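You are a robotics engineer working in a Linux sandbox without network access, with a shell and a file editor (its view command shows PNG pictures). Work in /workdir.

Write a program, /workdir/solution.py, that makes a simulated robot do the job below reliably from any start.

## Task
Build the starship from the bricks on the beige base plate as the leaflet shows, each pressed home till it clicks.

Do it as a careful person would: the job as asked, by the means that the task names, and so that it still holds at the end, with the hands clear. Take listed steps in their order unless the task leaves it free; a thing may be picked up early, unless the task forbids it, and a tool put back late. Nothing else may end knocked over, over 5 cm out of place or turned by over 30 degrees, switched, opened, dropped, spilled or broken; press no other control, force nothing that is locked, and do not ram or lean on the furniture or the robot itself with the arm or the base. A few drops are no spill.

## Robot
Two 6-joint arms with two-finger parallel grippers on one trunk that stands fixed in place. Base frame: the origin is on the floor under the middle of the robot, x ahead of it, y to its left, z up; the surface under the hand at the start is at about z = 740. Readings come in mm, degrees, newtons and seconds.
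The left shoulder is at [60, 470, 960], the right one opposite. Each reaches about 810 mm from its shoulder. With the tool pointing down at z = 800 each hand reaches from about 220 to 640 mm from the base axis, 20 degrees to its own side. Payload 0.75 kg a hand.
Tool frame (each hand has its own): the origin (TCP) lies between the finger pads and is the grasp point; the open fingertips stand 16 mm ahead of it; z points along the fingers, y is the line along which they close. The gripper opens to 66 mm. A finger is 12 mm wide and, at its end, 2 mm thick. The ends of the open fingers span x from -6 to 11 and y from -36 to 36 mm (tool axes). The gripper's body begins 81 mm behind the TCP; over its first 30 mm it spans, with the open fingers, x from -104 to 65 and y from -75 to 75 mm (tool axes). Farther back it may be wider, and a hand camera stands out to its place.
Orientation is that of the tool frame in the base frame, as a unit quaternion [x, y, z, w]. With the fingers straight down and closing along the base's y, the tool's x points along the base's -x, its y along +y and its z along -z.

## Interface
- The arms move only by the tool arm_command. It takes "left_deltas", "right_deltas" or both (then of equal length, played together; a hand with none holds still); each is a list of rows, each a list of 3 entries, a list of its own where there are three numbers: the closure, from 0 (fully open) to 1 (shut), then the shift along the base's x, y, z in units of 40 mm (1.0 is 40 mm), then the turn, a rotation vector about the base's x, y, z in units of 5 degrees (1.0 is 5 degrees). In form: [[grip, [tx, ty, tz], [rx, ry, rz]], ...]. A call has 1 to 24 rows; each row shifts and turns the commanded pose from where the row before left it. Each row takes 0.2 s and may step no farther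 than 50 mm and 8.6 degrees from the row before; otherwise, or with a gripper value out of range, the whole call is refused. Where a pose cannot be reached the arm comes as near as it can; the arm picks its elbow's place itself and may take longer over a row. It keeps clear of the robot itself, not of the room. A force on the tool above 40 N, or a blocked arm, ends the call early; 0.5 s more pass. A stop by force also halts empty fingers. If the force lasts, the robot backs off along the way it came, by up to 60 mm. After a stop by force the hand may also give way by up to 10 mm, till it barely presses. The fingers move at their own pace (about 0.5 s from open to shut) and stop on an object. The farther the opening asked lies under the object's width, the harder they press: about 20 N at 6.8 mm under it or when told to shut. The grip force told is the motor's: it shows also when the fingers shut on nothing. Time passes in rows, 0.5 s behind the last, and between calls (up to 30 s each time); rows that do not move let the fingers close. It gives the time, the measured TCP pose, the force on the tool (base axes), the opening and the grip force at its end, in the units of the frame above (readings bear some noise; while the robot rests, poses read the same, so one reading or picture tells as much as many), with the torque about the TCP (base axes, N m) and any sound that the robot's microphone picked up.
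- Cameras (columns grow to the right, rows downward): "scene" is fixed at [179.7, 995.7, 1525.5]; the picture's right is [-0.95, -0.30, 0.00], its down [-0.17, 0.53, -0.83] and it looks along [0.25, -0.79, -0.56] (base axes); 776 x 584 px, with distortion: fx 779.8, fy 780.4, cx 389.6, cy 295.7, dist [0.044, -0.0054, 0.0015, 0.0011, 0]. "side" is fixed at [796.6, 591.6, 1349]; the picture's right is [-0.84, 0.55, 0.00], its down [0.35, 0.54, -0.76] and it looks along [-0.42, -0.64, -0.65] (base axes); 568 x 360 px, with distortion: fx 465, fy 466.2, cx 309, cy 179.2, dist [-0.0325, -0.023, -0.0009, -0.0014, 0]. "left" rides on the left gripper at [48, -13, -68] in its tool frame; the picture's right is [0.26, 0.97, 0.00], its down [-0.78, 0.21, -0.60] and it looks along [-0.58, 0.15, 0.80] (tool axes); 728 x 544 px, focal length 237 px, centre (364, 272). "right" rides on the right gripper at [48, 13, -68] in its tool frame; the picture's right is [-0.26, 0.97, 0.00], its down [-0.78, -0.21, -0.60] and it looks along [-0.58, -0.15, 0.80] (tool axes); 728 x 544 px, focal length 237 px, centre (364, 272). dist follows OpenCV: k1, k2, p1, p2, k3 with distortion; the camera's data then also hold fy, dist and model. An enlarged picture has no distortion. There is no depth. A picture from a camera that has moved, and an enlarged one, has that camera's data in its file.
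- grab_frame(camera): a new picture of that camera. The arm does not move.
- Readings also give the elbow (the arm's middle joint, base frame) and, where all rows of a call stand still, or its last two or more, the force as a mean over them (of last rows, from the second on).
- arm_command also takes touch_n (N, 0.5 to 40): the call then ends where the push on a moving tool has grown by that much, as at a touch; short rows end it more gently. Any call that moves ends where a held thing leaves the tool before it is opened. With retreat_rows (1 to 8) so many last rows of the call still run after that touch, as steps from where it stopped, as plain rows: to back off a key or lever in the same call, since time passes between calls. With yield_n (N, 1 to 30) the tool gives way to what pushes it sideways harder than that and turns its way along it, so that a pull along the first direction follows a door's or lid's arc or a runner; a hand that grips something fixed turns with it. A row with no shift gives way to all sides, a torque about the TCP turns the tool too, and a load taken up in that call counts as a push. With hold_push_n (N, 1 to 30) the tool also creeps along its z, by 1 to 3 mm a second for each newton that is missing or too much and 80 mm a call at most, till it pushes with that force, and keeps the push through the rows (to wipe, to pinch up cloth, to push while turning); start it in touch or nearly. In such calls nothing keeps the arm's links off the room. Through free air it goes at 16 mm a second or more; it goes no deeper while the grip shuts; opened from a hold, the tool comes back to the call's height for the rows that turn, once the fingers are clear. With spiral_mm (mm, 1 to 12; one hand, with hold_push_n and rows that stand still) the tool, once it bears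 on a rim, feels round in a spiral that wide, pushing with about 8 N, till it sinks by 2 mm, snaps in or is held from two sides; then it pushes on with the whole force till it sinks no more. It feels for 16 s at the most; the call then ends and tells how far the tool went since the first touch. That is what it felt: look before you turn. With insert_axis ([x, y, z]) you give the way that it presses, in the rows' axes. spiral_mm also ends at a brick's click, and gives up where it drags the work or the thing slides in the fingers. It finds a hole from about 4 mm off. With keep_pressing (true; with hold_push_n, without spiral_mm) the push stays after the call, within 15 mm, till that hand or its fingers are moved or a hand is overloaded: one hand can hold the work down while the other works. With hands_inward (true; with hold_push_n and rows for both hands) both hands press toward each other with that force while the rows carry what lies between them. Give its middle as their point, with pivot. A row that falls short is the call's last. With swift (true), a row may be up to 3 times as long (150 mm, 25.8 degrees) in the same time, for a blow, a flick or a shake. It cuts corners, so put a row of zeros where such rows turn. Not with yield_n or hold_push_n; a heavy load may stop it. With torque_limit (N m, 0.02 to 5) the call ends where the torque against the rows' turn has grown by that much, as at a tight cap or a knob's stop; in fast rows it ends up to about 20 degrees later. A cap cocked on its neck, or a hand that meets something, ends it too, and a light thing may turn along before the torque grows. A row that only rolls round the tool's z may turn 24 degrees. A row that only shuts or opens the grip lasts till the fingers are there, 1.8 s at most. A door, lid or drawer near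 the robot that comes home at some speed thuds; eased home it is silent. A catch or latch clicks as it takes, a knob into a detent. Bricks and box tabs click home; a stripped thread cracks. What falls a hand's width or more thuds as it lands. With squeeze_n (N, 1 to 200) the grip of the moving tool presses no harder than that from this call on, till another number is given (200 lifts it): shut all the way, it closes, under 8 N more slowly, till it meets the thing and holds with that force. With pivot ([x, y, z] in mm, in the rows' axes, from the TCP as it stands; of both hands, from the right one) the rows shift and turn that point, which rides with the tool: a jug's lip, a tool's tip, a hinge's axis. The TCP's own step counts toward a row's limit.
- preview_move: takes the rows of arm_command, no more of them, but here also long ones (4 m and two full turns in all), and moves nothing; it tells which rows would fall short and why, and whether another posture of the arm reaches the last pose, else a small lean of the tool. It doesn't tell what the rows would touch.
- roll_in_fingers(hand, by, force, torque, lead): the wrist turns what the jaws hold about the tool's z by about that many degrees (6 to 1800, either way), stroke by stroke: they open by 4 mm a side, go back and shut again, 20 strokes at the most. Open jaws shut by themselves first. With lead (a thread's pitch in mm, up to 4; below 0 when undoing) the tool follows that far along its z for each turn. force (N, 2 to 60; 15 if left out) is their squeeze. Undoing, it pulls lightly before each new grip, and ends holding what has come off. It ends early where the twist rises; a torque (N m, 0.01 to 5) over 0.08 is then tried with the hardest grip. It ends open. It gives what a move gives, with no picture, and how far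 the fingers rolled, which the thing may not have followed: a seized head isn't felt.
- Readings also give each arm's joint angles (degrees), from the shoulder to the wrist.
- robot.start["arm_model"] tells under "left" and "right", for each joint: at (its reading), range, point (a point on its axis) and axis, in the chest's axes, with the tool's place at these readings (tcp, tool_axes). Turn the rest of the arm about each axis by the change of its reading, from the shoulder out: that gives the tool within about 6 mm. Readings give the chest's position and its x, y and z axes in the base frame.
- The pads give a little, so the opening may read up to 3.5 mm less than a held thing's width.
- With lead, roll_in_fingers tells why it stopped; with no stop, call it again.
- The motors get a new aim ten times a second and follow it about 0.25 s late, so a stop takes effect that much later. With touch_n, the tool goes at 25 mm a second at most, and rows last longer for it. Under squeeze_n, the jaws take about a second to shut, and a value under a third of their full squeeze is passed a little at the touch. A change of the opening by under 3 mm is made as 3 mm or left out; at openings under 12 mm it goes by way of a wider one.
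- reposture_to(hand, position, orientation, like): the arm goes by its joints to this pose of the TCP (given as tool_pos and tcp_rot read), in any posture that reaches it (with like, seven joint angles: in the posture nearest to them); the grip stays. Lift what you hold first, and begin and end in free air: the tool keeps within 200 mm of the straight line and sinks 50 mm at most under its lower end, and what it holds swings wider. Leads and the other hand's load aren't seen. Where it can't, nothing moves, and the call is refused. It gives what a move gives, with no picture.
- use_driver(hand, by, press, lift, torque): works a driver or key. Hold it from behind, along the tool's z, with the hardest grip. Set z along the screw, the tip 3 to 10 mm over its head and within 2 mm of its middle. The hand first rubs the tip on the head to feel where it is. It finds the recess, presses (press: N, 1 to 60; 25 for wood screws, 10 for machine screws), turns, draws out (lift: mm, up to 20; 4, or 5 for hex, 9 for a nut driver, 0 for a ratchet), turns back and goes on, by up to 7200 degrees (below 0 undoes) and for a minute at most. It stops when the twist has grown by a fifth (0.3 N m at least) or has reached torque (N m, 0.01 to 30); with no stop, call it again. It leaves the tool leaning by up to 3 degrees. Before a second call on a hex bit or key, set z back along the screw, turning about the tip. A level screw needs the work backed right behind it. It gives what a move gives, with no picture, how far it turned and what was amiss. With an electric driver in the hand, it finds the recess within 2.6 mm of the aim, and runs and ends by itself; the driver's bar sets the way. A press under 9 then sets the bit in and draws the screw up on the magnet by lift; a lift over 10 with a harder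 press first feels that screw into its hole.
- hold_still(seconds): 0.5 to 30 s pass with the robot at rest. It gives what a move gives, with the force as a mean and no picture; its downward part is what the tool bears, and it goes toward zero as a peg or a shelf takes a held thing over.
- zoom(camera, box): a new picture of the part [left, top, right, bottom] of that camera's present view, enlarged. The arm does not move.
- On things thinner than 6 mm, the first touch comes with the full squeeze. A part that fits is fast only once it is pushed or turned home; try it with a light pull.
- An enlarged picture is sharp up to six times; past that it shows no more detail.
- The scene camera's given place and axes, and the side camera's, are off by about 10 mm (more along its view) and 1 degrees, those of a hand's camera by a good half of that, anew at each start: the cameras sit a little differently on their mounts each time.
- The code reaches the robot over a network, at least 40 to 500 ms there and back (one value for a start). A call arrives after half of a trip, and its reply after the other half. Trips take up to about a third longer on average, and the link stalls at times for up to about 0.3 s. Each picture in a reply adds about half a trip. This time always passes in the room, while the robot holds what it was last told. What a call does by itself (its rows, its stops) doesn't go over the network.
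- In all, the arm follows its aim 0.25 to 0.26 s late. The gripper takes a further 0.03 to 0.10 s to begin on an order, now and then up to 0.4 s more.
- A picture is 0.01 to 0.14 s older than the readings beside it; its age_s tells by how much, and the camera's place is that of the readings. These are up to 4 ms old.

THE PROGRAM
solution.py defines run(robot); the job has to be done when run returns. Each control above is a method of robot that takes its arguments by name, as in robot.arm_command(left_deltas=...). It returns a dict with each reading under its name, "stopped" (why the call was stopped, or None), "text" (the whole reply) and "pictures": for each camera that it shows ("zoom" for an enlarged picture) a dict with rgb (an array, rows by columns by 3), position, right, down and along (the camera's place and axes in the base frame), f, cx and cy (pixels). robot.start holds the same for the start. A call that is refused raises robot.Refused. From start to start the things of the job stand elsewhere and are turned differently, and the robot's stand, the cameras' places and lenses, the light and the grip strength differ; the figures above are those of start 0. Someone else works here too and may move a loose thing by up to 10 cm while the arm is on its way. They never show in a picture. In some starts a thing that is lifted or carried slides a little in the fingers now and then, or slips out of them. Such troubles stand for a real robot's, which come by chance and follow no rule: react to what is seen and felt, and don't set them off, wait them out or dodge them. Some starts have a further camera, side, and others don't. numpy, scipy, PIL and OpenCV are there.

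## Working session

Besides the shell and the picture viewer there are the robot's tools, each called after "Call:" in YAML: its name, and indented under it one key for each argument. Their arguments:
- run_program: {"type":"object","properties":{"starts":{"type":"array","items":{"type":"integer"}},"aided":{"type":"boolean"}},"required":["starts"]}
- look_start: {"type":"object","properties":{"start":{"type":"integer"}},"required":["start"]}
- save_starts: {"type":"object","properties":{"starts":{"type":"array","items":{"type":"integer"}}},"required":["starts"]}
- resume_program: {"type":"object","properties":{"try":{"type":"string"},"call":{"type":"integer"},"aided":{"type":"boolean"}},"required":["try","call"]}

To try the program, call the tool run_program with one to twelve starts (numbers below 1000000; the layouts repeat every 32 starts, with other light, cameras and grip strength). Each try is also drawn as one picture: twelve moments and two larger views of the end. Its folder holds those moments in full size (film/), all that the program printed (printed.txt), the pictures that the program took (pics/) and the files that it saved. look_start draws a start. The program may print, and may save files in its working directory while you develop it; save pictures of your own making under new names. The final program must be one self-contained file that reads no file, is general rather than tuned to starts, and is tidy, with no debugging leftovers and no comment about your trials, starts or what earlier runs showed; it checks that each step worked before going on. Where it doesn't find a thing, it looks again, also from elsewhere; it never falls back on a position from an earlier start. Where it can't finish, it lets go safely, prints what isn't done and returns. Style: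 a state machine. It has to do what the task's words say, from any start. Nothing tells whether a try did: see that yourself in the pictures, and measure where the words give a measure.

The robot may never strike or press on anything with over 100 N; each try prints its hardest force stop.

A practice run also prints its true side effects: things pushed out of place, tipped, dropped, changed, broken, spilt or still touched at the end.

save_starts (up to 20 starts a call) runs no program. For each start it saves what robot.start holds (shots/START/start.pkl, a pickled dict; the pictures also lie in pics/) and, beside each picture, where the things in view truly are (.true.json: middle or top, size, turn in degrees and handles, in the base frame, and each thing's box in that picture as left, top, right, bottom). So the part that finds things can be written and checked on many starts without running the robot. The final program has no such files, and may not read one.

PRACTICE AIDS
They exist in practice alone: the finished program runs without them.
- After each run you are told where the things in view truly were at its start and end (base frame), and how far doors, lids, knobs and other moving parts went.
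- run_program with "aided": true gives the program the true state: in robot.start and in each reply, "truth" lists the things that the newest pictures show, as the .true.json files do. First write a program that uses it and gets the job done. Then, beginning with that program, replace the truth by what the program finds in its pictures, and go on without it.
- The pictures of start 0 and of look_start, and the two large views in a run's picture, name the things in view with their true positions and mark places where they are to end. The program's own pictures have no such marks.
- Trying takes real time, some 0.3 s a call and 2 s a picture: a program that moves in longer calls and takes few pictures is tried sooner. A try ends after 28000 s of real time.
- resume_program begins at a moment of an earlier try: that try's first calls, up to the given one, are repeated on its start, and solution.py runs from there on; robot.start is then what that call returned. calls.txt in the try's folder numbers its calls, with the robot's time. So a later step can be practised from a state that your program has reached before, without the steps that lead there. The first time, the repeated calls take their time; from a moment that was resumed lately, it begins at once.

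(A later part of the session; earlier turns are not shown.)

```bash
cd /workdir; cat src/d_arm.py
```

```text
# ---------------------------------------------------------------------------
# The arms
# ---------------------------------------------------------------------------

FULL_OPENING = 66.0
TIP = 16.0                  # the fingers end this far ahead of the TCP
TIP_X = (-2.17, 7.82)       # and span this part of the tool's x
TIP_CORNERS = np.array([[x, 0, TIP] for x in TIP_X])
TIPS = TIP_CORNERS.mean(0)
MAX_STRETCH = 590.0         # from shoulder to wrist
STIFFNESS = np.array([1.6, 4.6, 4.0, 0.6, 1.5, 0.5])        # of each joint, N m a degree
JITTER = np.array([0.09, 0.17, 0.22, 0.13, 0.22, 0.2])      # degrees by which a joint that moves misses
DRIFT = np.array([0.03, 0.02, 0.1, 0.07, 0.15, 0.1])        # and by which one that should stand moves


def finger_corners(opening, side, length=38.0):
    """The wedge at the end of one finger, in the tool frame: four corners at the tip, then four farther back."""
    return np.array([(x, side * (opening / 2 + y), TIP - back)
                     for back in (0.0, length)
                     for x in (TIP_X[0] - 0.358 * back, TIP_X[1] + 0.195 * back)
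                     for y in (0.099 * back, 1.61 + 0.45 * back)])


def finger_outline(opening, side):
    """A finger with those of its edges that the hand camera sees."""
    corners = finger_corners(opening, side)
    finger = Solid(corners)
    finger.rows = []
    for a, b, part in ((0, 2, 1.0), (2, 3, 1.0), (0, 4, 1.0), (3, 7, 1.0), (2, 6, 0.6)):
        finger.add_line(corners[a], corners[a] + part * (corners[b] - corners[a]), X, X)
    finger.gather()
    return finger


def hand_points():
    """Points on the underside of the shut hand, in the tool frame, and which way each moves as it opens."""
    rows = []
    for side, back in itertools.product((-1, 1), (0, 2, 4, 6.5, 9, 12, 16, 21, 27, 34, 42, 52, 65, 80)):
        corners = finger_corners(0.0, side, back)[4:]
        rows += [(*point, side) for point in np.linspace(corners[:2], corners[2:], 5).reshape(-1, 3)]
    body = itertools.product(np.linspace(-104, 65, 7), np.linspace(-75, 75, 7), [-81])
    camera = itertools.product([66], np.linspace(-38, 38, 7), [-55])
    spur = itertools.product([-135], np.linspace(-30, 30, 5), [-100, -140])
    rows += [(*point, 0) for point in (*body, *camera, *spur)]
    return np.array(rows)[:, :3], np.array(rows)[:, 3]


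HAND, HAND_OPENS = hand_points()
HAND_MARGINS = np.where(HAND[:, 2] > -30, 0.9, 8.0)           # the room that each point needs below it
BULGES = np.array([(x, side * y, z) for side in (-1, 1)       # the robot keeps these points of the hand
                   for x, y, z in ((16, 5, 13), (2, 43, -45), (24, 41, -78), (-135, 30, -100))])
TRUNK_EDGE = np.array([208.0, 832.0])                         # ahead of or above this edge (x, z) of its body


def excess(value, free, limit):
    """A cost that is 0 up to 'free', grows to 1 at the limit, and is endless beyond it."""
    share = np.maximum((value - free) / (limit - free), 0)
    return np.where(share > 1, np.inf, share ** 2)


class Dropped(Exception):
    """The fingers have lost what they held."""


class Chain:
    """The kinematics of one arm."""
    MOVING = [0, 1, 3, 4, 5, 6]

    def __init__(self, start, side):
        model, chest = start["arm_model"][side], pose(np.transpose(start["chest axes"]), start["chest position"])
        self.rest, self.range = (np.array(model[key])[self.MOVING] for key in ("at", "range"))
        self.points = apply(chest, model["point"])[self.MOVING]
        self.axes = unit(np.array(model["axis"])[self.MOVING] @ chest[:3, :3].T)
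        self.home = chest @ pose(Rotation.from_matrix(np.transpose(model["tool_axes"])).as_matrix(), model["tcp"])
        self.shoulder = self.points[1]
        self.wrist = apply(inverse(self.home), self.points[4])
        self.upper, self.fore = np.linalg.norm(self.points[[2, 4]] - self.points[[1, 2]], axis=1)
        self.home_bends = self.bends(self.home)[0]
        self.senses = np.sign([self.bends(self.tool(self.rest + step))[0] - self.home_bends for step in np.eye(6)]).diagonal()

    def forward(self, joints):
        """The tool's pose, and its step (mm, degrees) for a degree of each joint."""
        moved, axes, points = np.eye(4), [], []
        for axis, point, angle in zip(self.axes, self.points, joints - self.rest):
            axes.append(moved[:3, :3] @ axis)
            points.append(apply(moved, point))
            rotation = turn(axis * angle)
            moved = moved @ pose(rotation, point - rotation @ point)
        tool = moved @ self.home
        return tool, np.c_[np.radians(np.cross(axes, tool[:3, 3] - points)), axes].T

    def tool(self, joints):
        return self.forward(joints)[0]

    def solve(self, target, seed=None):
        """Joint angles for a pose of the tool."""
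        joints = self.joints_of(self.bends(target)[0]) if seed is None else np.array(seed, float)
        for _ in range(30):
            tool, rates = self.forward(joints)
            error = difference(target, tool)
            if np.abs(error).max() < 1e-3:
                break
            step = np.linalg.solve(rates.T @ rates + 1e-4 * np.eye(6), rates.T @ error)
            joints += step * min(1.0, 15 / np.abs(step).max())
        return joints

    def joints_of(self, bends):
        return self.rest + self.senses * (bends - self.home_bends)

    def bends(self, tools):
        """For poses of the tool: the six angles of the arm's posture, and the distance from shoulder to wrist."""
        reach = tools[..., :3, :3] @ self.wrist + tools[..., :3, 3] - self.shoulder
        stretch, out, left = np.linalg.norm(reach, axis=-1), unit(reach), unit(np.cross(Z, reach))
        at_shoulder, at_wrist = (np.arccos(((a * a + stretch ** 2 - b * b) / (2 * a * stretch)).clip(-1, 0.99))
                                 for a, b in ((self.upper, self.fore), (self.fore, self.upper)))
        forearm = np.cos(at_wrist)[..., None] * out - np.sin(at_wrist)[..., None] * np.cross(out, left)
        hinge = unit(np.cross(forearm, tools[..., :3, 2]))
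        angles = (np.arctan2(out[..., 1], out[..., 0]), np.arcsin(out[..., 2]) + at_shoulder, at_shoulder + at_wrist,
                  np.arctan2(dot(hinge, np.cross(forearm, left)), dot(hinge, left)),
                  np.arccos(dot(forearm, tools[..., :3, 2]).clip(-1, 1)),
                  np.arctan2(dot(hinge, tools[..., :3, 0]), dot(hinge, tools[..., :3, 1])))
        return np.degrees(np.stack(angles, -1)), stretch

    def strain(self, tools):
        """For poses of the tool: how awkward each is for the arm; endless where it is out of reach."""
        angles, stretch = self.bends(tools)
        twist, bend, roll = np.abs(np.moveaxis(angles[..., 3:], -1, 0))
        beyond = (np.abs(self.joints_of(angles) - self.range.mean(1)) - np.ptp(self.range, axis=1) / 2).max(-1)
        gap = (tools[..., [0, 2], :3] @ BULGES.T + (tools[..., [0, 2], 3] - TRUNK_EDGE)[..., None]).max(-2).min(-1)
        return (2.5 * excess(stretch, 550, MAX_STRETCH) + 4 * excess(-stretch, -330, -190) + 4 * excess(beyond, -20, -6)
                + 4 * excess(twist, 25, 105) + 4 * excess(-bend, -35, -15) + 3 * excess(roll, 30, 150)
                + 5 * excess(-gap, -40, -16))

    def bearing(self, point):
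        return heading_of(point[:2] - self.shoulder[:2])


class Slack:
    """How far each joint trails its aim: a sag, and a band of friction to either side of it."""
    PRIOR = np.array([[0, -1.1, -0.6, 0, 0, 0], [0.1, 0.85, 0.35, 0.15, 0.2, 0.15]]).T

    def __init__(self):
        self.state = self.PRIOR.copy()
        self.spread = np.array([np.diag([s * s, 0.1 * s * s]) for s in self.state[:, 1]])

    def lead(self, directions):
        return self.state[:, 0] + self.state[:, 1] * directions

    def learn(self, directions, trail, travel):
        """Takes in how far the joints trail after they were asked to go in these directions."""
        self.spread[:, 0, 0] += self.PRIOR[:, 1] ** 2 * min(0.002 + 0.003 * travel, 0.2)
        for k in np.flatnonzero(directions):
            row = np.array([1.0, directions[k]])
            gain = self.spread[k] @ row / (row @ self.spread[k] @ row + JITTER[k] ** 2)
            self.state[k] += gain * np.clip(trail[k] - row @ self.state[k], -0.7, 0.7)
            self.spread[k] -= np.outer(gain, row @ self.spread[k])
        self.state[:, 1] = self.state[:, 1].clip(0.3 * self.PRIOR[:, 1], 2 * self.PRIOR[:, 1])


def camera_pose(data):
    axes = np.transpose([data["right"], data["down"], data["along"]])
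    return pose(Rotation.from_matrix(axes).as_matrix(), data["position"])


class Arm:
    """One arm with its hand and camera. Poses are true ones: the readings, corrected by the calibration."""

    def __init__(self, robot, side, sounds):
        self.robot, self.side, self.sounds = robot, side, sounds
        self.sign = 1 if side == "left" else -1
        self.chain, self.slack = Chain(robot.start, side), Slack()
        self.offsets, self.grip, self.loaded = np.zeros(6), 0.0, False
        self.note(robot.start)
        self.aim, self.aim_guessed = self.joints.copy(), False
        lens = robot.start["pictures"][side]
        self.told_mount = inverse(self.chain.tool(self.joints)) @ camera_pose(lens)
        self.mount = self.told_mount.copy()
        self.lens = Picture(lens["rgb"], lens["f"], (lens["cx"], lens["cy"]), None)

    def note(self, reply):
        """Takes over the readings of a reply."""
        self.reply = reply
        joints = np.array(self.reading("joint angles"))[Chain.MOVING]
        tool, rates = self.chain.forward(joints)
        told = pose(Rotation.from_quat(self.reading("tcp_rot")).as_matrix(), self.reading("tool_pos"))
        self.joints = joints + np.linalg.solve(rates.T @ rates + np.eye(6), rates.T @ difference(told, tool))
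        self.opening = self.reading("grip_width")
        self.sounds.update({sound: str(reply.get("heard")).count(sound) for sound in ("click", "pop")})

    def reading(self, name):
        return self.reply[f"{self.side}_{name}"]

    @property
    def tool(self):
        return self.chain.tool(self.joints + self.offsets)

    def joints_for(self, target, seed=None):
        return self.chain.solve(target, None if seed is None else seed + self.offsets) - self.offsets

    def set_opening(self, opening):
        self.grip = float(np.clip(1 - opening / FULL_OPENING, 0, 1))

    def send(self, steps, **options):
        """Plays steps (mm, degrees) as rows. Tells whether all of them ran."""
        rows = [[self.grip, (step[:3] / 40).tolist(), (step[3:] / 5).tolist()] for step in np.array(steps, float)]
        for first in range(0, len(rows), 24):
            self.note(self.robot.arm_command(**{f"{self.side}_deltas": rows[first:first + 24]}, **options))
            cut_short = self.reply["stopped"] or "out of reach" in self.reply["text"]
            if cut_short:
                self.aim, self.aim_guessed = self.joints + self.slack.lead(0), True
            if self.loaded and self.opening < 5:
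                self.loaded = False
                raise Dropped
            if cut_short:
                return False
        return True

    def play(self, aims, pause=0, **options):
        """Leads the joints' aims through these angles, one row each."""
        tools = [self.chain.tool(aim) for aim in (self.aim, *aims)]
        steps = []
        for a, b in zip(tools, tools[1:]):
            step = difference(b, a)
            count = int(max(np.linalg.norm(step[:3]) / 48, np.linalg.norm(step[3:]) / 8.4)) + 1
            steps += [step / count] * count
        self.aim = aims[-1]
        return self.send(steps + [np.zeros(6)] * pause, **options)

    def follow(self, path, learn=True, pause=2, **options):
        """Takes the joints along a path, with each aim leading by its joint's slack."""
        start = self.joints
        directions = np.sign(np.diff([start, *path], axis=0).round(2))
        done = self.play(path + self.slack.lead(directions), pause, **options)
        if done and learn:
            self.slack.learn(directions[-1], self.aim - self.joints, np.abs(self.joints - start)[1:5].sum())
        return done

    def glide(self, target, **options):
        return self.glide_through([target], **options)

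    def glide_through(self, targets, stride=20.0, **options):
        """Goes straight from one target to the next."""
        path = [self.joints]
        for start, target in zip([self.tool, *targets], targets):
            step = difference(target, start)
            count = int(max(np.linalg.norm(step[:3]) / stride, np.linalg.norm(step[3:]) / 6)) + 1
            for k in range(1, count + 1):
                path.append(self.joints_for(nudged(start, step * k / count), path[-1]))
        return self.follow(np.array(path[1:]), **options)

    def travel(self, target, ceiling, load=(), clearance=20.0):
        """Goes to the target up and over what lies between; ceiling gives the height of that at some places."""
        if self.aim_guessed:
            self.glide(shifted(self.tool, Z * max(ceiling(self.tool[None, :3, 3])[0] + 50 - self.tool[2, 3], 5)), learn=False)
            self.swing(shifted(self.tool, Z * 5))
        start, last = self.tool, self.joints_for(target)
        step = difference(target, start)
        count = int(max(np.linalg.norm(step[:3]) / (28 if self.loaded else 40), np.abs(last - self.joints).max() / 7)) + 2
        points, path = np.vstack([HAND, *load]), []
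        heights = np.linspace(*(apply(end, TIPS)[2] for end in (start, target)), count + 1)
        for joints, height in zip(np.linspace(self.joints, last, count + 1), heights):
            tool = self.chain.tool(joints + self.offsets)
            at = apply(tool, points)
            lift = max(height - apply(tool, TIPS)[2], (ceiling(at) + clearance - at[:, 2]).max())
            path.append(self.joints_for(shifted(tool, Z * lift), joints))
        return self.follow(np.array([path[0], *path, path[-1], last]))

    def rates_at(self, point):
        """The step of a point of the tool (given in the tool frame) for a degree of each joint."""
        tool, rates = self.chain.forward(self.joints + self.offsets)
        rates[:3] += np.radians(np.cross(rates[3:].T, tool[:3, :3] @ point)).T
        return rates

    def miss(self, target, point):
        """The step that is left for that point to the target."""
        return difference(target @ pose(None, point), self.tool @ pose(None, point))

    def trim(self, target, point, tolerances, **options):
        """One small correction, by those joints whose move gains more than their jitter costs."""
        rates, error = self.rates_at(point) / np.c_[tolerances], self.miss(target, point) / tolerances
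        best = np.inf, None
        for chosen in itertools.product((False, True), repeat=6):
            used = rates * chosen
            change = np.linalg.solve(used.T @ used + 0.05 * np.eye(6), used.T @ error)
            cost = np.square(error - used @ change).sum() + np.square(rates * np.where(chosen, JITTER, DRIFT)).sum()
            if any(chosen) and cost < best[0]:
                best = cost, change
        return self.follow(np.array([self.joints + best[1]]), pause=1, **options)

    def settle(self, target, point, tolerances, rounds=8, **options):
        """Corrects the pose till the point is within the tolerances (mm and degrees, base axes)."""
        for _ in range(rounds):
            if np.linalg.norm(self.miss(target, point) / tolerances) < 1:
                return True
            if not self.trim(target, point, tolerances, **options):
                break
        return np.linalg.norm(self.miss(target, point) / tolerances) < 1

    def loading(self, force, point):
        """By how much the aims have to lead for a point of the tool to bear down with that force (N)."""
        return -force * np.degrees(self.rates_at(point)[2]) / 1000 / STIFFNESS

    def push(self, force, point, rows=1, pause=2):
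        """Bears down with the point on what it touches."""
        aim = self.joints + self.slack.lead(0) + self.loading(force, point)
        return self.play(np.linspace(self.aim, aim, rows + 1)[1:], pause)

    def slide(self, point, shift):
        """Moves a point that rests on something a few mm sideways. The shoulder's turn and the wrist do that in
        short steps, while friction holds the weight of the arm; after each step the point is set down again."""
        change, down = np.zeros(6), np.sign(self.loading(1, point)) * (0, 1, 0, 0, 0, 0)
        change[[0, 4]] = np.linalg.solve(self.rates_at(point)[:2, [0, 4]], shift[:2])
        count, aims = int(np.linalg.norm(shift) / 1.8) + 1, []
        for share in np.arange(1, count + 1) / count:
            aim = self.joints + share * change + self.slack.lead(np.sign(change))
            aims += [aim - 0.25 * down] * 3 + [aim + down * self.slack.state[:, 1] + self.loading(1.5, point)] * 2
        return self.play(np.array(aims), 1)

    def turn_about(self, point, turns):
        """Turns about the point through these rotation vectors, bearing down as before."""
        start, aims = self.chain.tool(self.aim) @ pose(None, point), [self.aim]
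        for vector in turns:
            aims.append(self.chain.solve(nudged(start, np.r_[0, 0, 0, vector]) @ pose(None, -point), aims[-1]))
        return self.play(np.array(aims[1:]))

    def wiggle(self, point, swing, rest=0):
        """Turns to and fro about the point by a rotation vector, and ends turned by another."""
        return self.turn_about(point, np.outer((0.6, 1, 0, -1, -0.6, 0.2, 0, 0), swing) + rest)

    def swing(self, target):
        """Goes to the target by the joints, through free air."""
        joints = self.joints_for(target)
        aim = joints + self.slack.lead(np.sign(joints - self.joints))
        self.slack.learn(np.zeros(6), None, np.abs(joints - self.joints)[1:5].sum())
        tool = self.chain.tool(aim)
        try:
            self.note(self.robot.reposture_to(
                hand=self.side, position=tool[:3, 3].tolist(),
                orientation=Rotation.from_matrix(tool[:3, :3]).as_quat().tolist(), like=np.insert(aim, 2, 0.0).tolist()))
            self.aim, self.aim_guessed = aim, False
        except self.robot.Refused:
            self.glide(target)

    def move_fingers(self, opening, **options):
        self.set_opening(opening)
        return self.send([np.zeros(6)] * 2, **options)

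    def look(self, points):
        """An enlarged picture of the part of the hand camera's view that holds the points."""
        self.lens.camera = self.tool @ self.mount
        size = self.lens.size
        pixels = self.lens.project(points).clip(0, size)
        part = np.clip((np.ptp(pixels, axis=0) / size).max(), 1 / 6, 1)
        corner = np.clip((pixels.min(0) + pixels.max(0) - part * size) / 2, 0, size * (1 - part))
        return self.zoom([*corner, *(corner + part * size)])

    def zoom(self, box):
        reply = self.robot.zoom(camera=self.side, box=[int(b) for b in box])
        data = reply["pictures"]["zoom"]
        self.note({**self.reply, "heard": None, **reply})
        picture = Picture(brightened(data["rgb"]), data["f"], (data["cx"] - 0.5, data["cy"] - 0.5), self.tool @ self.mount)
        return picture.without([apply(self.tool, finger_corners(self.opening, side, 65.0)) for side in (-1, 1)], 0.5)

    def fingers(self, margin=0.5):
        """The fingers, as things that block the view."""
        return [(Solid(finger_corners(self.opening, side, 45.0), spacing=99), self.tool, margin) for side in (-1, 1)]

    def calibrate_camera(self):
        """Finds the camera's true place on the hand from a picture of the fingers. Tells whether it did."""
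        self.move_fingers(48.0)
        picture = self.look(apply(self.tool, box_corners((-15, -42, -8), (25, 42, 30))))
        picture = Picture(picture.rgb, picture.focal, picture.centre, self.told_mount)
        parts = [(finger_outline(self.opening, side), np.eye(4)) for side in (-1, 1)]
        points, tangents, weights, _, _ = visible_edges(picture, parts, np.eye(4))
        near_tip = points[:, 2] > 0
        maps, guesses = EdgeMaps(picture, 5, 150), []
        middle, sight = np.array([3.0, 0, 10]), unit([3.0, 0, 10] - picture.eye)
        for depth in np.arange(-21, 22, 3.0):
            score, shift = maps.best_shift(points[near_tip] + depth * sight, tangents[near_tip], weights[near_tip])
            sideways = picture.camera[:3, :2] @ shift / picture.scale_at(middle + depth * sight)
            guesses.append((score, pose(None, depth * sight + sideways)))
        guesses.sort(key=lambda guess: -guess[0])
        fit = max((fit_pose(picture, parts, guess, [8] * 3 + [0.6] * 3, [2.5, 2, 1.5, 1, 0.7, 0.5, 0.4],
                            prior=np.eye(4)) for _, guess in guesses[:4]), key=lambda fit: fit.score)
        if fit.share > 0.7:
            self.mount = inverse(fit.pose) @ self.told_mount
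        return fit.share > 0.7
```

```bash
cd /workdir; cat src/f_chart.py
```

```text
# ---------------------------------------------------------------------------
# The table seen from above
# ---------------------------------------------------------------------------

RIM_WIDTH = 6.0


class Chart:
    """A map of the table, put together from pictures; columns run along x and rows along y."""
    LOW, HIGH, SCALE = np.array([190, -680]), np.array([790, 680]), 1.5

    def __init__(self):
        size = np.int32((self.HIGH - self.LOW) * self.SCALE)[::-1]
        self.rgb = np.zeros((*size, 3), np.float32)
        self.inside, self.edges, self.corners = np.zeros((3, *size), np.float32)

    @classmethod
    def pixel(cls, points):
        return (np.asarray(points)[..., :2] - cls.LOW) * cls.SCALE

    @classmethod
    def place(cls, pixels):
        return np.asarray(pixels) / cls.SCALE + cls.LOW

    def filled(self, points, margin=0.0):
        """The mask of the outline around some points."""
        mask, outline = np.zeros(self.inside.shape, np.uint8), cv2.convexHull(np.int32(self.pixel(points)))
        cv2.polylines(cv2.fillConvexPoly(mask, outline, 1), [outline], True, 1, int(2 * margin * self.SCALE) + 1)
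        return mask > 0

    def add(self, picture, middle):
        """Takes in the colours around a place, how much edge there is, and how much of it turns corners."""
        low, high = (np.clip((middle[:2] + k * np.array([150, 230])) // 2 * 2, self.LOW, self.HIGH) for k in (-1, 1))
        flat = from_above(picture, low, high, BOARD_Z, self.SCALE)
        column, row = np.int32(self.pixel(low))
        part = np.s_[row:row + flat.size[1], column:column + flat.size[0]]
        inside = cv2.distanceTransform(np.pad(flat.free, 1), cv2.DIST_L2, 3)[1:-1, 1:-1]
        gx, gy = flat.slopes()
        xx, xy, yy = (gx * gx).sum(2), (gx * gy).sum(2), (gy * gy).sum(2)
        weight = (inside > 3) * belief(np.sqrt(np.maximum(xx + yy - 6, 0)) / 1.5) / np.maximum(xx + yy, 1e-6)
        xx, xy, yy = (cv2.GaussianBlur(np.float32(v * weight), (0, 0), 5 * self.SCALE) for v in (xx, xy, yy))
        better = inside > self.inside[part]
        self.rgb[part][better], self.edges[part][better] = flat.rgb[better], (xx + yy)[better]
        self.inside[part] = np.maximum(self.inside[part], inside)
        self.corners[part] = np.maximum(self.corners[part], (xx + yy) / 2 - np.hypot((xx - yy) / 2, xy))

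    def board(self):
        """The pose and half sizes of the green board; None if it isn't there."""
        green = np.uint8(is_green(cv2.GaussianBlur(self.rgb, (0, 0), 1.0)))
        outlines = cv2.findContours(cv2.morphologyEx(green, cv2.MORPH_OPEN, disc(9)), cv2.RETR_EXTERNAL,
                                    cv2.CHAIN_APPROX_NONE)[0]
        if not outlines:
            return None
        outline = np.float32(self.place(max(outlines, key=cv2.contourArea)[:, 0]))
        middle, sides, angle = cv2.minAreaRect(outline)

        def misfits(values):
            local = (outline - values[:2]) @ turn(Z * values[2])[:2, :2]
            return (np.abs(local) - values[3:]).max(1)

        values = least_squares(misfits, [*middle, angle, *np.divide(sides, 2) - 1], loss="cauchy").x
        quarters = round(values[2] / 90)
        return (pose(turn(Z * (values[2] - 90 * quarters)), (*values[:2], BOARD_Z)),
                np.roll(values[3:], quarters) + RIM_WIDTH + 0.5)

    def clutter(self, board_corners):
        """The mask of all that is large and neither the board nor bare table."""
        board, seen = self.filled(board_corners, 6), self.inside > 0
        smooth = cv2.GaussianBlur(self.rgb, (0, 0), 2.0)
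        brightness = smooth.sum(2) + 1
        hue = smooth / brightness[..., None]
        around = self.filled(board_corners, 45) & ~board & seen
        bare = ((np.abs(hue - np.median(hue[around], axis=0)).max(2) < 0.045) & (self.edges < 0.15)
                & (brightness > 0.45 * np.median(brightness[around])))
        other = np.uint8(~bare & ~board)[::3, ::3]
        for operation, size in ((cv2.MORPH_CLOSE, 5), (cv2.MORPH_OPEN, 27), (cv2.MORPH_CLOSE, 27), (cv2.MORPH_DILATE, 9)):
            other = cv2.morphologyEx(other, operation, disc(size))
        _, labels, stats, _ = cv2.connectedComponentsWithStats(other)
        large = other & (stats[:, cv2.CC_STAT_AREA] > 2500)[labels]
        return (cv2.resize(large, board.shape[::-1], interpolation=cv2.INTER_NEAREST) > 0) & ~board

    def spots(self, ignored, least):
        """The places where something small seems to lie, the clearest first."""
        response = cv2.GaussianBlur(np.minimum(self.corners, 0.25) * ~ignored, (0, 0), 6.5 * self.SCALE)
        rows, columns = np.nonzero((response == cv2.dilate(response, disc(15 * self.SCALE))) & (response > least))
        order = np.argsort(-response[rows, columns])
        return [self.place((columns[k], rows[k])) for k in order]


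class Relief:
    """The heights of what stands around a place, to tell where there is room for the hand."""
    RADIUS = 170
    MARGINS, PENALTIES = (0.0, 1.4, 3.4), (30.0, 5.0, 1.5)

    def __init__(self, ground, middle, solids):
        half = int(self.RADIUS * Chart.SCALE)
        column, row = np.int32(Chart.pixel(middle))
        self.corner = np.array([column - half, row - half])
        shift = np.float32([[1, 0, -self.corner[0]], [0, 1, -self.corner[1]]])
        self.heights = cv2.warpAffine(ground, shift, (2 * half, 2 * half), flags=cv2.INTER_NEAREST,
                                      borderMode=cv2.BORDER_REPLICATE)
        for shape, where in solids:
            self.raise_by(shape, where)
        self.widened = [cv2.dilate(self.heights, disc(2 * margin * Chart.SCALE + 1)) for margin in self.MARGINS]

    def raise_by(self, shape, where):
        pixels = Chart.pixel(apply(where, shape.extremes)) - self.corner
        low, high = (np.int32(v).clip(0, len(self.heights)) for v in (pixels.min(0), pixels.max(0) + 2))
        if (high <= low).any():
            return
        grid = Chart.place(np.dstack(np.meshgrid(*map(np.arange, low, high))) + self.corner)
        normals = shape.outer[:, :3] @ where[:3, :3].T
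        beside = grid @ normals[:, :2].T + shape.outer[:, 3] - normals @ where[:3, 3]
        upward = normals[:, 2] > 0.05
        top = (-beside[..., upward] / normals[upward, 2]).min(2)
        within = (beside + top[..., None] * normals[:, 2]).max(2) < 0.2
        part = self.heights[low[1]:high[1], low[0]:high[0]]
        part[within] = np.maximum(part, top)[within]

    def gaps(self, points, heights):
        pixels = np.int32(Chart.pixel(points) - self.corner + 0.5).clip(0, len(heights) - 1)
        return points[..., 2] - heights[pixels[..., 1], pixels[..., 0]]

    def costs(self, tools, openings):
        """For each pose of the tool, how badly the hand fits in; below 20 it touches nothing."""
        local = HAND + np.reshape(openings, (-1, 1, 1)) / 2 * HAND_OPENS[:, None] * Y
        points = local @ tools[:, :3, :3].transpose(0, 2, 1) + tools[:, None, :3, 3]
        return sum(penalty * (HAND_MARGINS - self.gaps(points, heights)).max(1).clip(0, 1.5)
                   for penalty, heights in zip(self.PENALTIES, self.widened))

    def drop(self, points):
        """How far a body with these points would sink till it rests."""
        return self.gaps(points, cv2.erode(self.heights, disc(7))).min()


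# ---------------------------------------------------------------------------
# The starship, and what is known of the table
# ---------------------------------------------------------------------------


@dataclass(eq=False)
class Part:
    step: int
    colour: str
    shape: Solid
    cell: np.ndarray        # its pose on the plate

    def __str__(self):
        return f"the {self.colour} {self.shape.name} of step {self.step}"


def leaflet_part(step, colour, name, column, row, level, across=False):
    """A part by its first column and row of studs. The nose points toward higher columns."""
    shape = SHAPES[name]
    studs = np.array((2, shape.length) if across else (shape.length, 2))
    middle = (np.array([column, row]) + studs / 2 - PLATE_STUDS / 2) * PITCH
    return Part(step, colour, shape, pose(turn(Z * 90 * across), (*middle, (level - 0.5) * HEIGHT)))


LEAFLET = [leaflet_part(*entry) for entry in (
    (2, "dark grey", "2x4", 2, 6, 1), (2, "dark grey", "2x4", 6, 6, 1),
    (3, "white", "2x3 slope", 10, 6, 1),
    (4, "white", "2x4", 2, 1, 1), (4, "white", "2x4", 2, 11, 1),
    (5, "red", "2x2 slope", 6, 1, 1), (5, "red", "2x2 slope", 6, 11, 1),
    (6, "grey", "2x6", 4, 1, 2, True), (6, "grey", "2x6", 4, 7, 2, True),
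    (7, "white", "2x3", 6, 6, 2), (7, "black", "2x2", 2, 6, 2),
    (8, "white", "2x2 slope", 9, 6, 2),
    (9, "black", "round", 2, 1, 2), (9, "black", "round", 2, 11, 2),
    (10, "red", "2x4", 3, 6, 3),
    (11, "blue", "2x2 slope", 7, 6, 3),
    (12, "red", "2x2 slope", 4, 1, 3), (12, "red", "2x2 slope", 4, 11, 3),
    (13, "white", "2x3 slope", 3, 6, 4),
)]


@dataclass(eq=False)
class Brick:
    """A loose brick."""
    colour: str
    shape: Solid
    pose: np.ndarray
    share: float = 1.0
    moves: int = 0                                  # how often it has been put down
    failed: list = field(default_factory=list)      # tool poses at which a grip on it has failed


def same_kind(a, b):
    return a.shape is b.shape and a.colour == b.colour


def fit_brick(picture, brick, guess, blockers):
    """A known brick's pose near a guess. Dark bricks look a little too small, and so too far away."""
    fit = fit_pose(picture, [(brick.shape, np.eye(4))], guess, [3] * 3 + [4] * 3, [2, 1.2, 0.8, 0.5, 0.4, 0.3], blockers)
    shrink = {"black": 0.03, "dark grey": 0.022}.get(brick.colour, 0.0) / picture.scale_at(guess[:3, 3])
    fit.pose = shifted(fit.pose, shrink * (picture.eye - fit.pose[:3, 3]))
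    return fit


def colour_misfits(picture, shape, where):
    """For each colour of the set, how unlike it the brick at this pose looks (3 is wholly unlike). Its sides may
    lie in shade and the lamp's glare may whiten most of its top, so the darker parts of the top count."""
    body, scale = [apply(where, shape.corners)], picture.scale_at(where[:3, 3])
    inside = picture.covered(body, -0.7 * scale) & (picture.free > 0)
    around = picture.rgb[picture.covered(body, 22 * scale) & ~picture.covered(body, 6 * scale) & (picture.free > 0)]
    rays = picture.ray(np.argwhere(inside)[:, ::-1]) @ where[:3, :3]
    on_top = shape.faces_met(apply(inverse(where), picture.eye), rays) @ where[2, :3] > 0.6
    if min(on_top.sum(), len(around)) < 20:
        return {part.colour: 3.0 for part in LEAFLET}
    inner = picture.rgb[inside].clip(1)
    board, (r, g, b) = is_green(around), inner.T
    paper = 1.85 * np.median(around[board, 1]) if board.mean() > 0.4 else np.percentile(around[~board, 1], 60)
    light = np.percentile(g[on_top], 70 if where[2, 2] < -0.6 else 10) / max(paper, 1)
    red = np.clip((np.percentile(r / g, 85) - 1.6) * 3, 0, 3) * (np.median(r) > 45)
    blue = np.clip((np.percentile(b / r, 70) - 1.1) * 4, 0, 1)
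    ground = 8 * ((is_green(inner) | (b < 0.8 * g) & (r < 1.6 * g)) & (g > 0.45 * paper))[on_top].mean()

    def outside(low, high):
        return ground + red + min(4 * max(low - light, light - high, 0), 1.5)

    return {"red": ground + 3 - red, "white": outside(0.72, 9) + blue, "grey": outside(0.15, 0.85),
            "dark grey": outside(0, 0.6), "black": outside(0, 0.42), "blue": outside(0.35, 9) + 1 - blue}


class Scene:
    """The board, the plate with what is built on it, and the loose bricks."""

    def __init__(self):
        self.plate, self.built, self.bricks = None, [], []
        self.ground = np.full_like(Chart().inside, BOARD_Z)
        self.board = self.board_corners = self.rim = self.clutter = None

    def take_over(self, chart):
        """Takes the board and the large things around it from a chart of the whole table."""
        found = chart.board()
        if found is None:
            return
        board, half = found
        corners = apply(board, box_corners((*-half, 0), (*half, 0))[::2])
        self.board, self.clutter, self.board_corners = chart.filled(corners), chart.clutter(corners), corners
        self.rim = cv2.morphologyEx(np.uint8(self.board), cv2.MORPH_GRADIENT, disc(3)) > 0
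        rows, columns = np.indices(self.board.shape)
        depth = (Chart.place(np.dstack([columns, rows])) - board[:2, 3]) @ board[:2, 0]
        standing = self.clutter & (depth > -half[0])
        rise = 1.45 * cv2.distanceTransform(np.uint8(standing), cv2.DIST_L2, 3) / Chart.SCALE
        rise = np.minimum(rise, np.where(depth > half[0] + 30, 300, 80))
        self.ground = np.float32(np.where(self.board, BOARD_Z, TABLE_Z + rise))

    def parts(self, *more):
        """The plate and what is built, as solids with their poses on the plate."""
        return [(PLATE, np.eye(4))] + [(part.shape, part.cell) for part in (*self.built, *more)]

    def blockers(self):
        """What is built, as things that block the view."""
        return [(part.shape, self.plate @ part.cell, 0.3) for part in self.built]

    def solids(self, without=None):
        """All bricks, built or loose, with their poses in the base frame."""
        return ([(part.shape, levelled(self.plate) @ part.cell) for part in self.built]
                + [(brick.shape, brick.pose) for brick in self.bricks if brick is not without])

    def relief(self, middle, without=None):
        return Relief(self.ground, middle, [(PLATE, levelled(self.plate))] + self.solids(without))

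    def ceiling(self, points):
        """The height above which a hand passes over everything at these places."""
        tallest = max([apply(where, shape.extremes)[:, 2].max() for shape, where in self.solids()] + [BOARD_Z + 25])
        return np.maximum(sample(self.ground, Chart.pixel(points)), tallest)

    def on_ground(self, place):
        """About where the middle of a brick is that lies at this place."""
        return np.r_[place[:2], np.clip(sample(self.ground, Chart.pixel([place[:2]]))[0], TABLE_Z, BOARD_Z) + 5.5]

    def on_top(self, place):
        """The same for a brick that lies on whatever else is there."""
        relief = self.relief(place)
        return np.r_[place[:2], place[2] - relief.gaps(place, relief.heights) + 5.5]

    def taken(self, margin=0.0):
        """The mask of the chart that the plate and the bricks cover."""
        chart = Chart()
        return np.any([chart.filled(apply(where, shape.corners), margin)
                       for shape, where in [(PLATE, self.plate)] + self.solids()], axis=0)

    def explains(self, spot):
        """Whether a known brick lies at this spot."""
        return any(brick.shape.contains(apply(inverse(brick.pose), np.r_[spot[:2], brick.pose[2, 3]]), 5.0)
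                   for brick in self.bricks)

    def surplus(self, kind):
        """How many more bricks of a kind are on record than are still to be built."""
        needed = sum(same_kind(kind, part) for part in LEAFLET if part not in self.built)
        return sum(same_kind(kind, brick) for brick in self.bricks) - needed

    def missing(self):
        return list(dict.fromkeys(part.shape for part in LEAFLET if self.surplus(part) < 0))

    def on_plate(self, brick):
        return np.abs(apply(inverse(self.plate) @ brick.pose, brick.shape.corners)[:, :2]).max(1).min() < PLATE_HALF - 5

    def neighbours(self, brick):
        return [other for other in self.bricks if other is not brick
                and np.linalg.norm(other.pose[:3, 3] - brick.pose[:3, 3]) < other.shape.high[0] + brick.shape.high[0] + 25]

    def away_from_neighbour(self, part):
        """The direction on the plate away from the built part that a part abuts; zero if there is none."""
        own = apply(part.cell, part.shape.corners)
        for other in self.built:
            corners = apply(other.cell, other.shape.corners)
            gaps = np.maximum(own.min(0) - corners.max(0), corners.min(0) - own.max(0))
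            if gaps[:2].max() < 1 and np.sort(gaps)[1] < -1 and gaps[2] < -1:
                return (gaps > 0) * np.sign(part.cell[:3, 3] - other.cell[:3, 3])
        return np.zeros(3)

    def strays(self, picture):
        """The spots where something lies on the plate that isn't built there."""
        view = picture.overhead(self.plate, 60, 2.0)
        bare = view.covered([apply(self.plate, PLATE.corners)], -4) & (view.free > 0)
        bare &= ~view.covered([apply(self.plate @ where, shape.extremes) for shape, where in self.parts()[1:]], 3)
        smooth = cv2.GaussianBlur(view.rgb, (0, 0), 3.0)
        brightness = smooth.sum(2) + 1
        hue = smooth / brightness[..., None]
        odd = ((np.abs(hue - np.median(hue[bare], axis=0)).max(2) > 0.04) | (brightness < 0.45 * np.median(brightness[bare])))
        middles = cv2.connectedComponentsWithStats(cv2.morphologyEx(np.uint8(odd & bare), cv2.MORPH_OPEN, disc(11)))[3]
        return [view.on_level(middle, self.plate[2, 3] + 6) for middle in middles[1:]]

    def free_spots(self):
        """Places where a brick can be put down, and how much level room (mm) there is around each."""
        free = np.uint8(~(self.taken() | self.clutter | self.rim))
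        room = cv2.distanceTransform(free, cv2.DIST_L2, 3)[::18, ::18] / Chart.SCALE
        rows, columns = np.nonzero(room > 20)
        places = np.c_[Chart.place(18 * np.c_[columns, rows]), self.ground[18 * rows, 18 * columns]]
        return places, room[rows, columns]

    def identify(self, picture, spot, reach, known=None, leaning=()):
        """The brick that the picture shows within reach of a spot, or None. 'known' is the one expected there;
        'leaning' are the shapes that are worth a search in all attitudes."""
        matcher = Matcher(picture, spot, reach, self.solids(known))
        if known is not None:
            matcher.refine(known.shape, known.pose, (3.0, 1.8, 1.2, 0.8, 0.5, 0.4))
        shape, fit = matcher.search(leaning)
        misfits = colour_misfits(matcher.fine, shape, fit.pose)
        kind = max(LEAFLET, key=lambda part: matcher.fits[part.shape].score - 8 * misfits[part.colour])
        fit, colour = matcher.fits[kind.shape], kind.colour
        expected = known is not None and known.shape is kind.shape
        if not (fit.sure or kind.shape in leaning and fit.share > (0.5 if expected else 0.58) and fit.weakest > 0.35):
            return None
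        if misfits[colour] > 2.5 or part_in_view(picture, kind.shape, fit.pose, matcher.others) < 0.4:
            return None
        return Brick(known.colour if expected and colour == "white" else colour, kind.shape, fit.pose, fit.share)

    def rested(self, brick, eye):
        """The brick's pose, laid flat if it nearly is, and moved along the line of sight till it rests."""
        rotation, place = brick.pose[:3, :3], brick.pose[:3, 3]
        down = rotation @ nearest_down(brick.shape, -rotation[2])
        if angle_between(down, -Z) < 10:
            rotation = turn_onto(down, -Z) @ rotation
        drop = self.relief(place).drop(apply(pose(rotation, place), brick.shape.outline))
        sight = place - eye
        return pose(rotation, place - sight * drop / sight[2] * (abs(drop) < 0.03 * np.linalg.norm(sight) + 1))

    def fallen(self, brick):
        """The pose in which a brick that is let go just above a level surface comes to rest."""
        rotation, place = brick.pose[:3, :3], brick.pose[:3, 3]
        rotation = turn_onto(rotation @ nearest_down(brick.shape, roll_out(brick.shape, -rotation[2])), -Z) @ rotation
        return pose(rotation, place - Z * self.relief(place).drop(apply(pose(rotation, place), brick.shape.outline)))
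```

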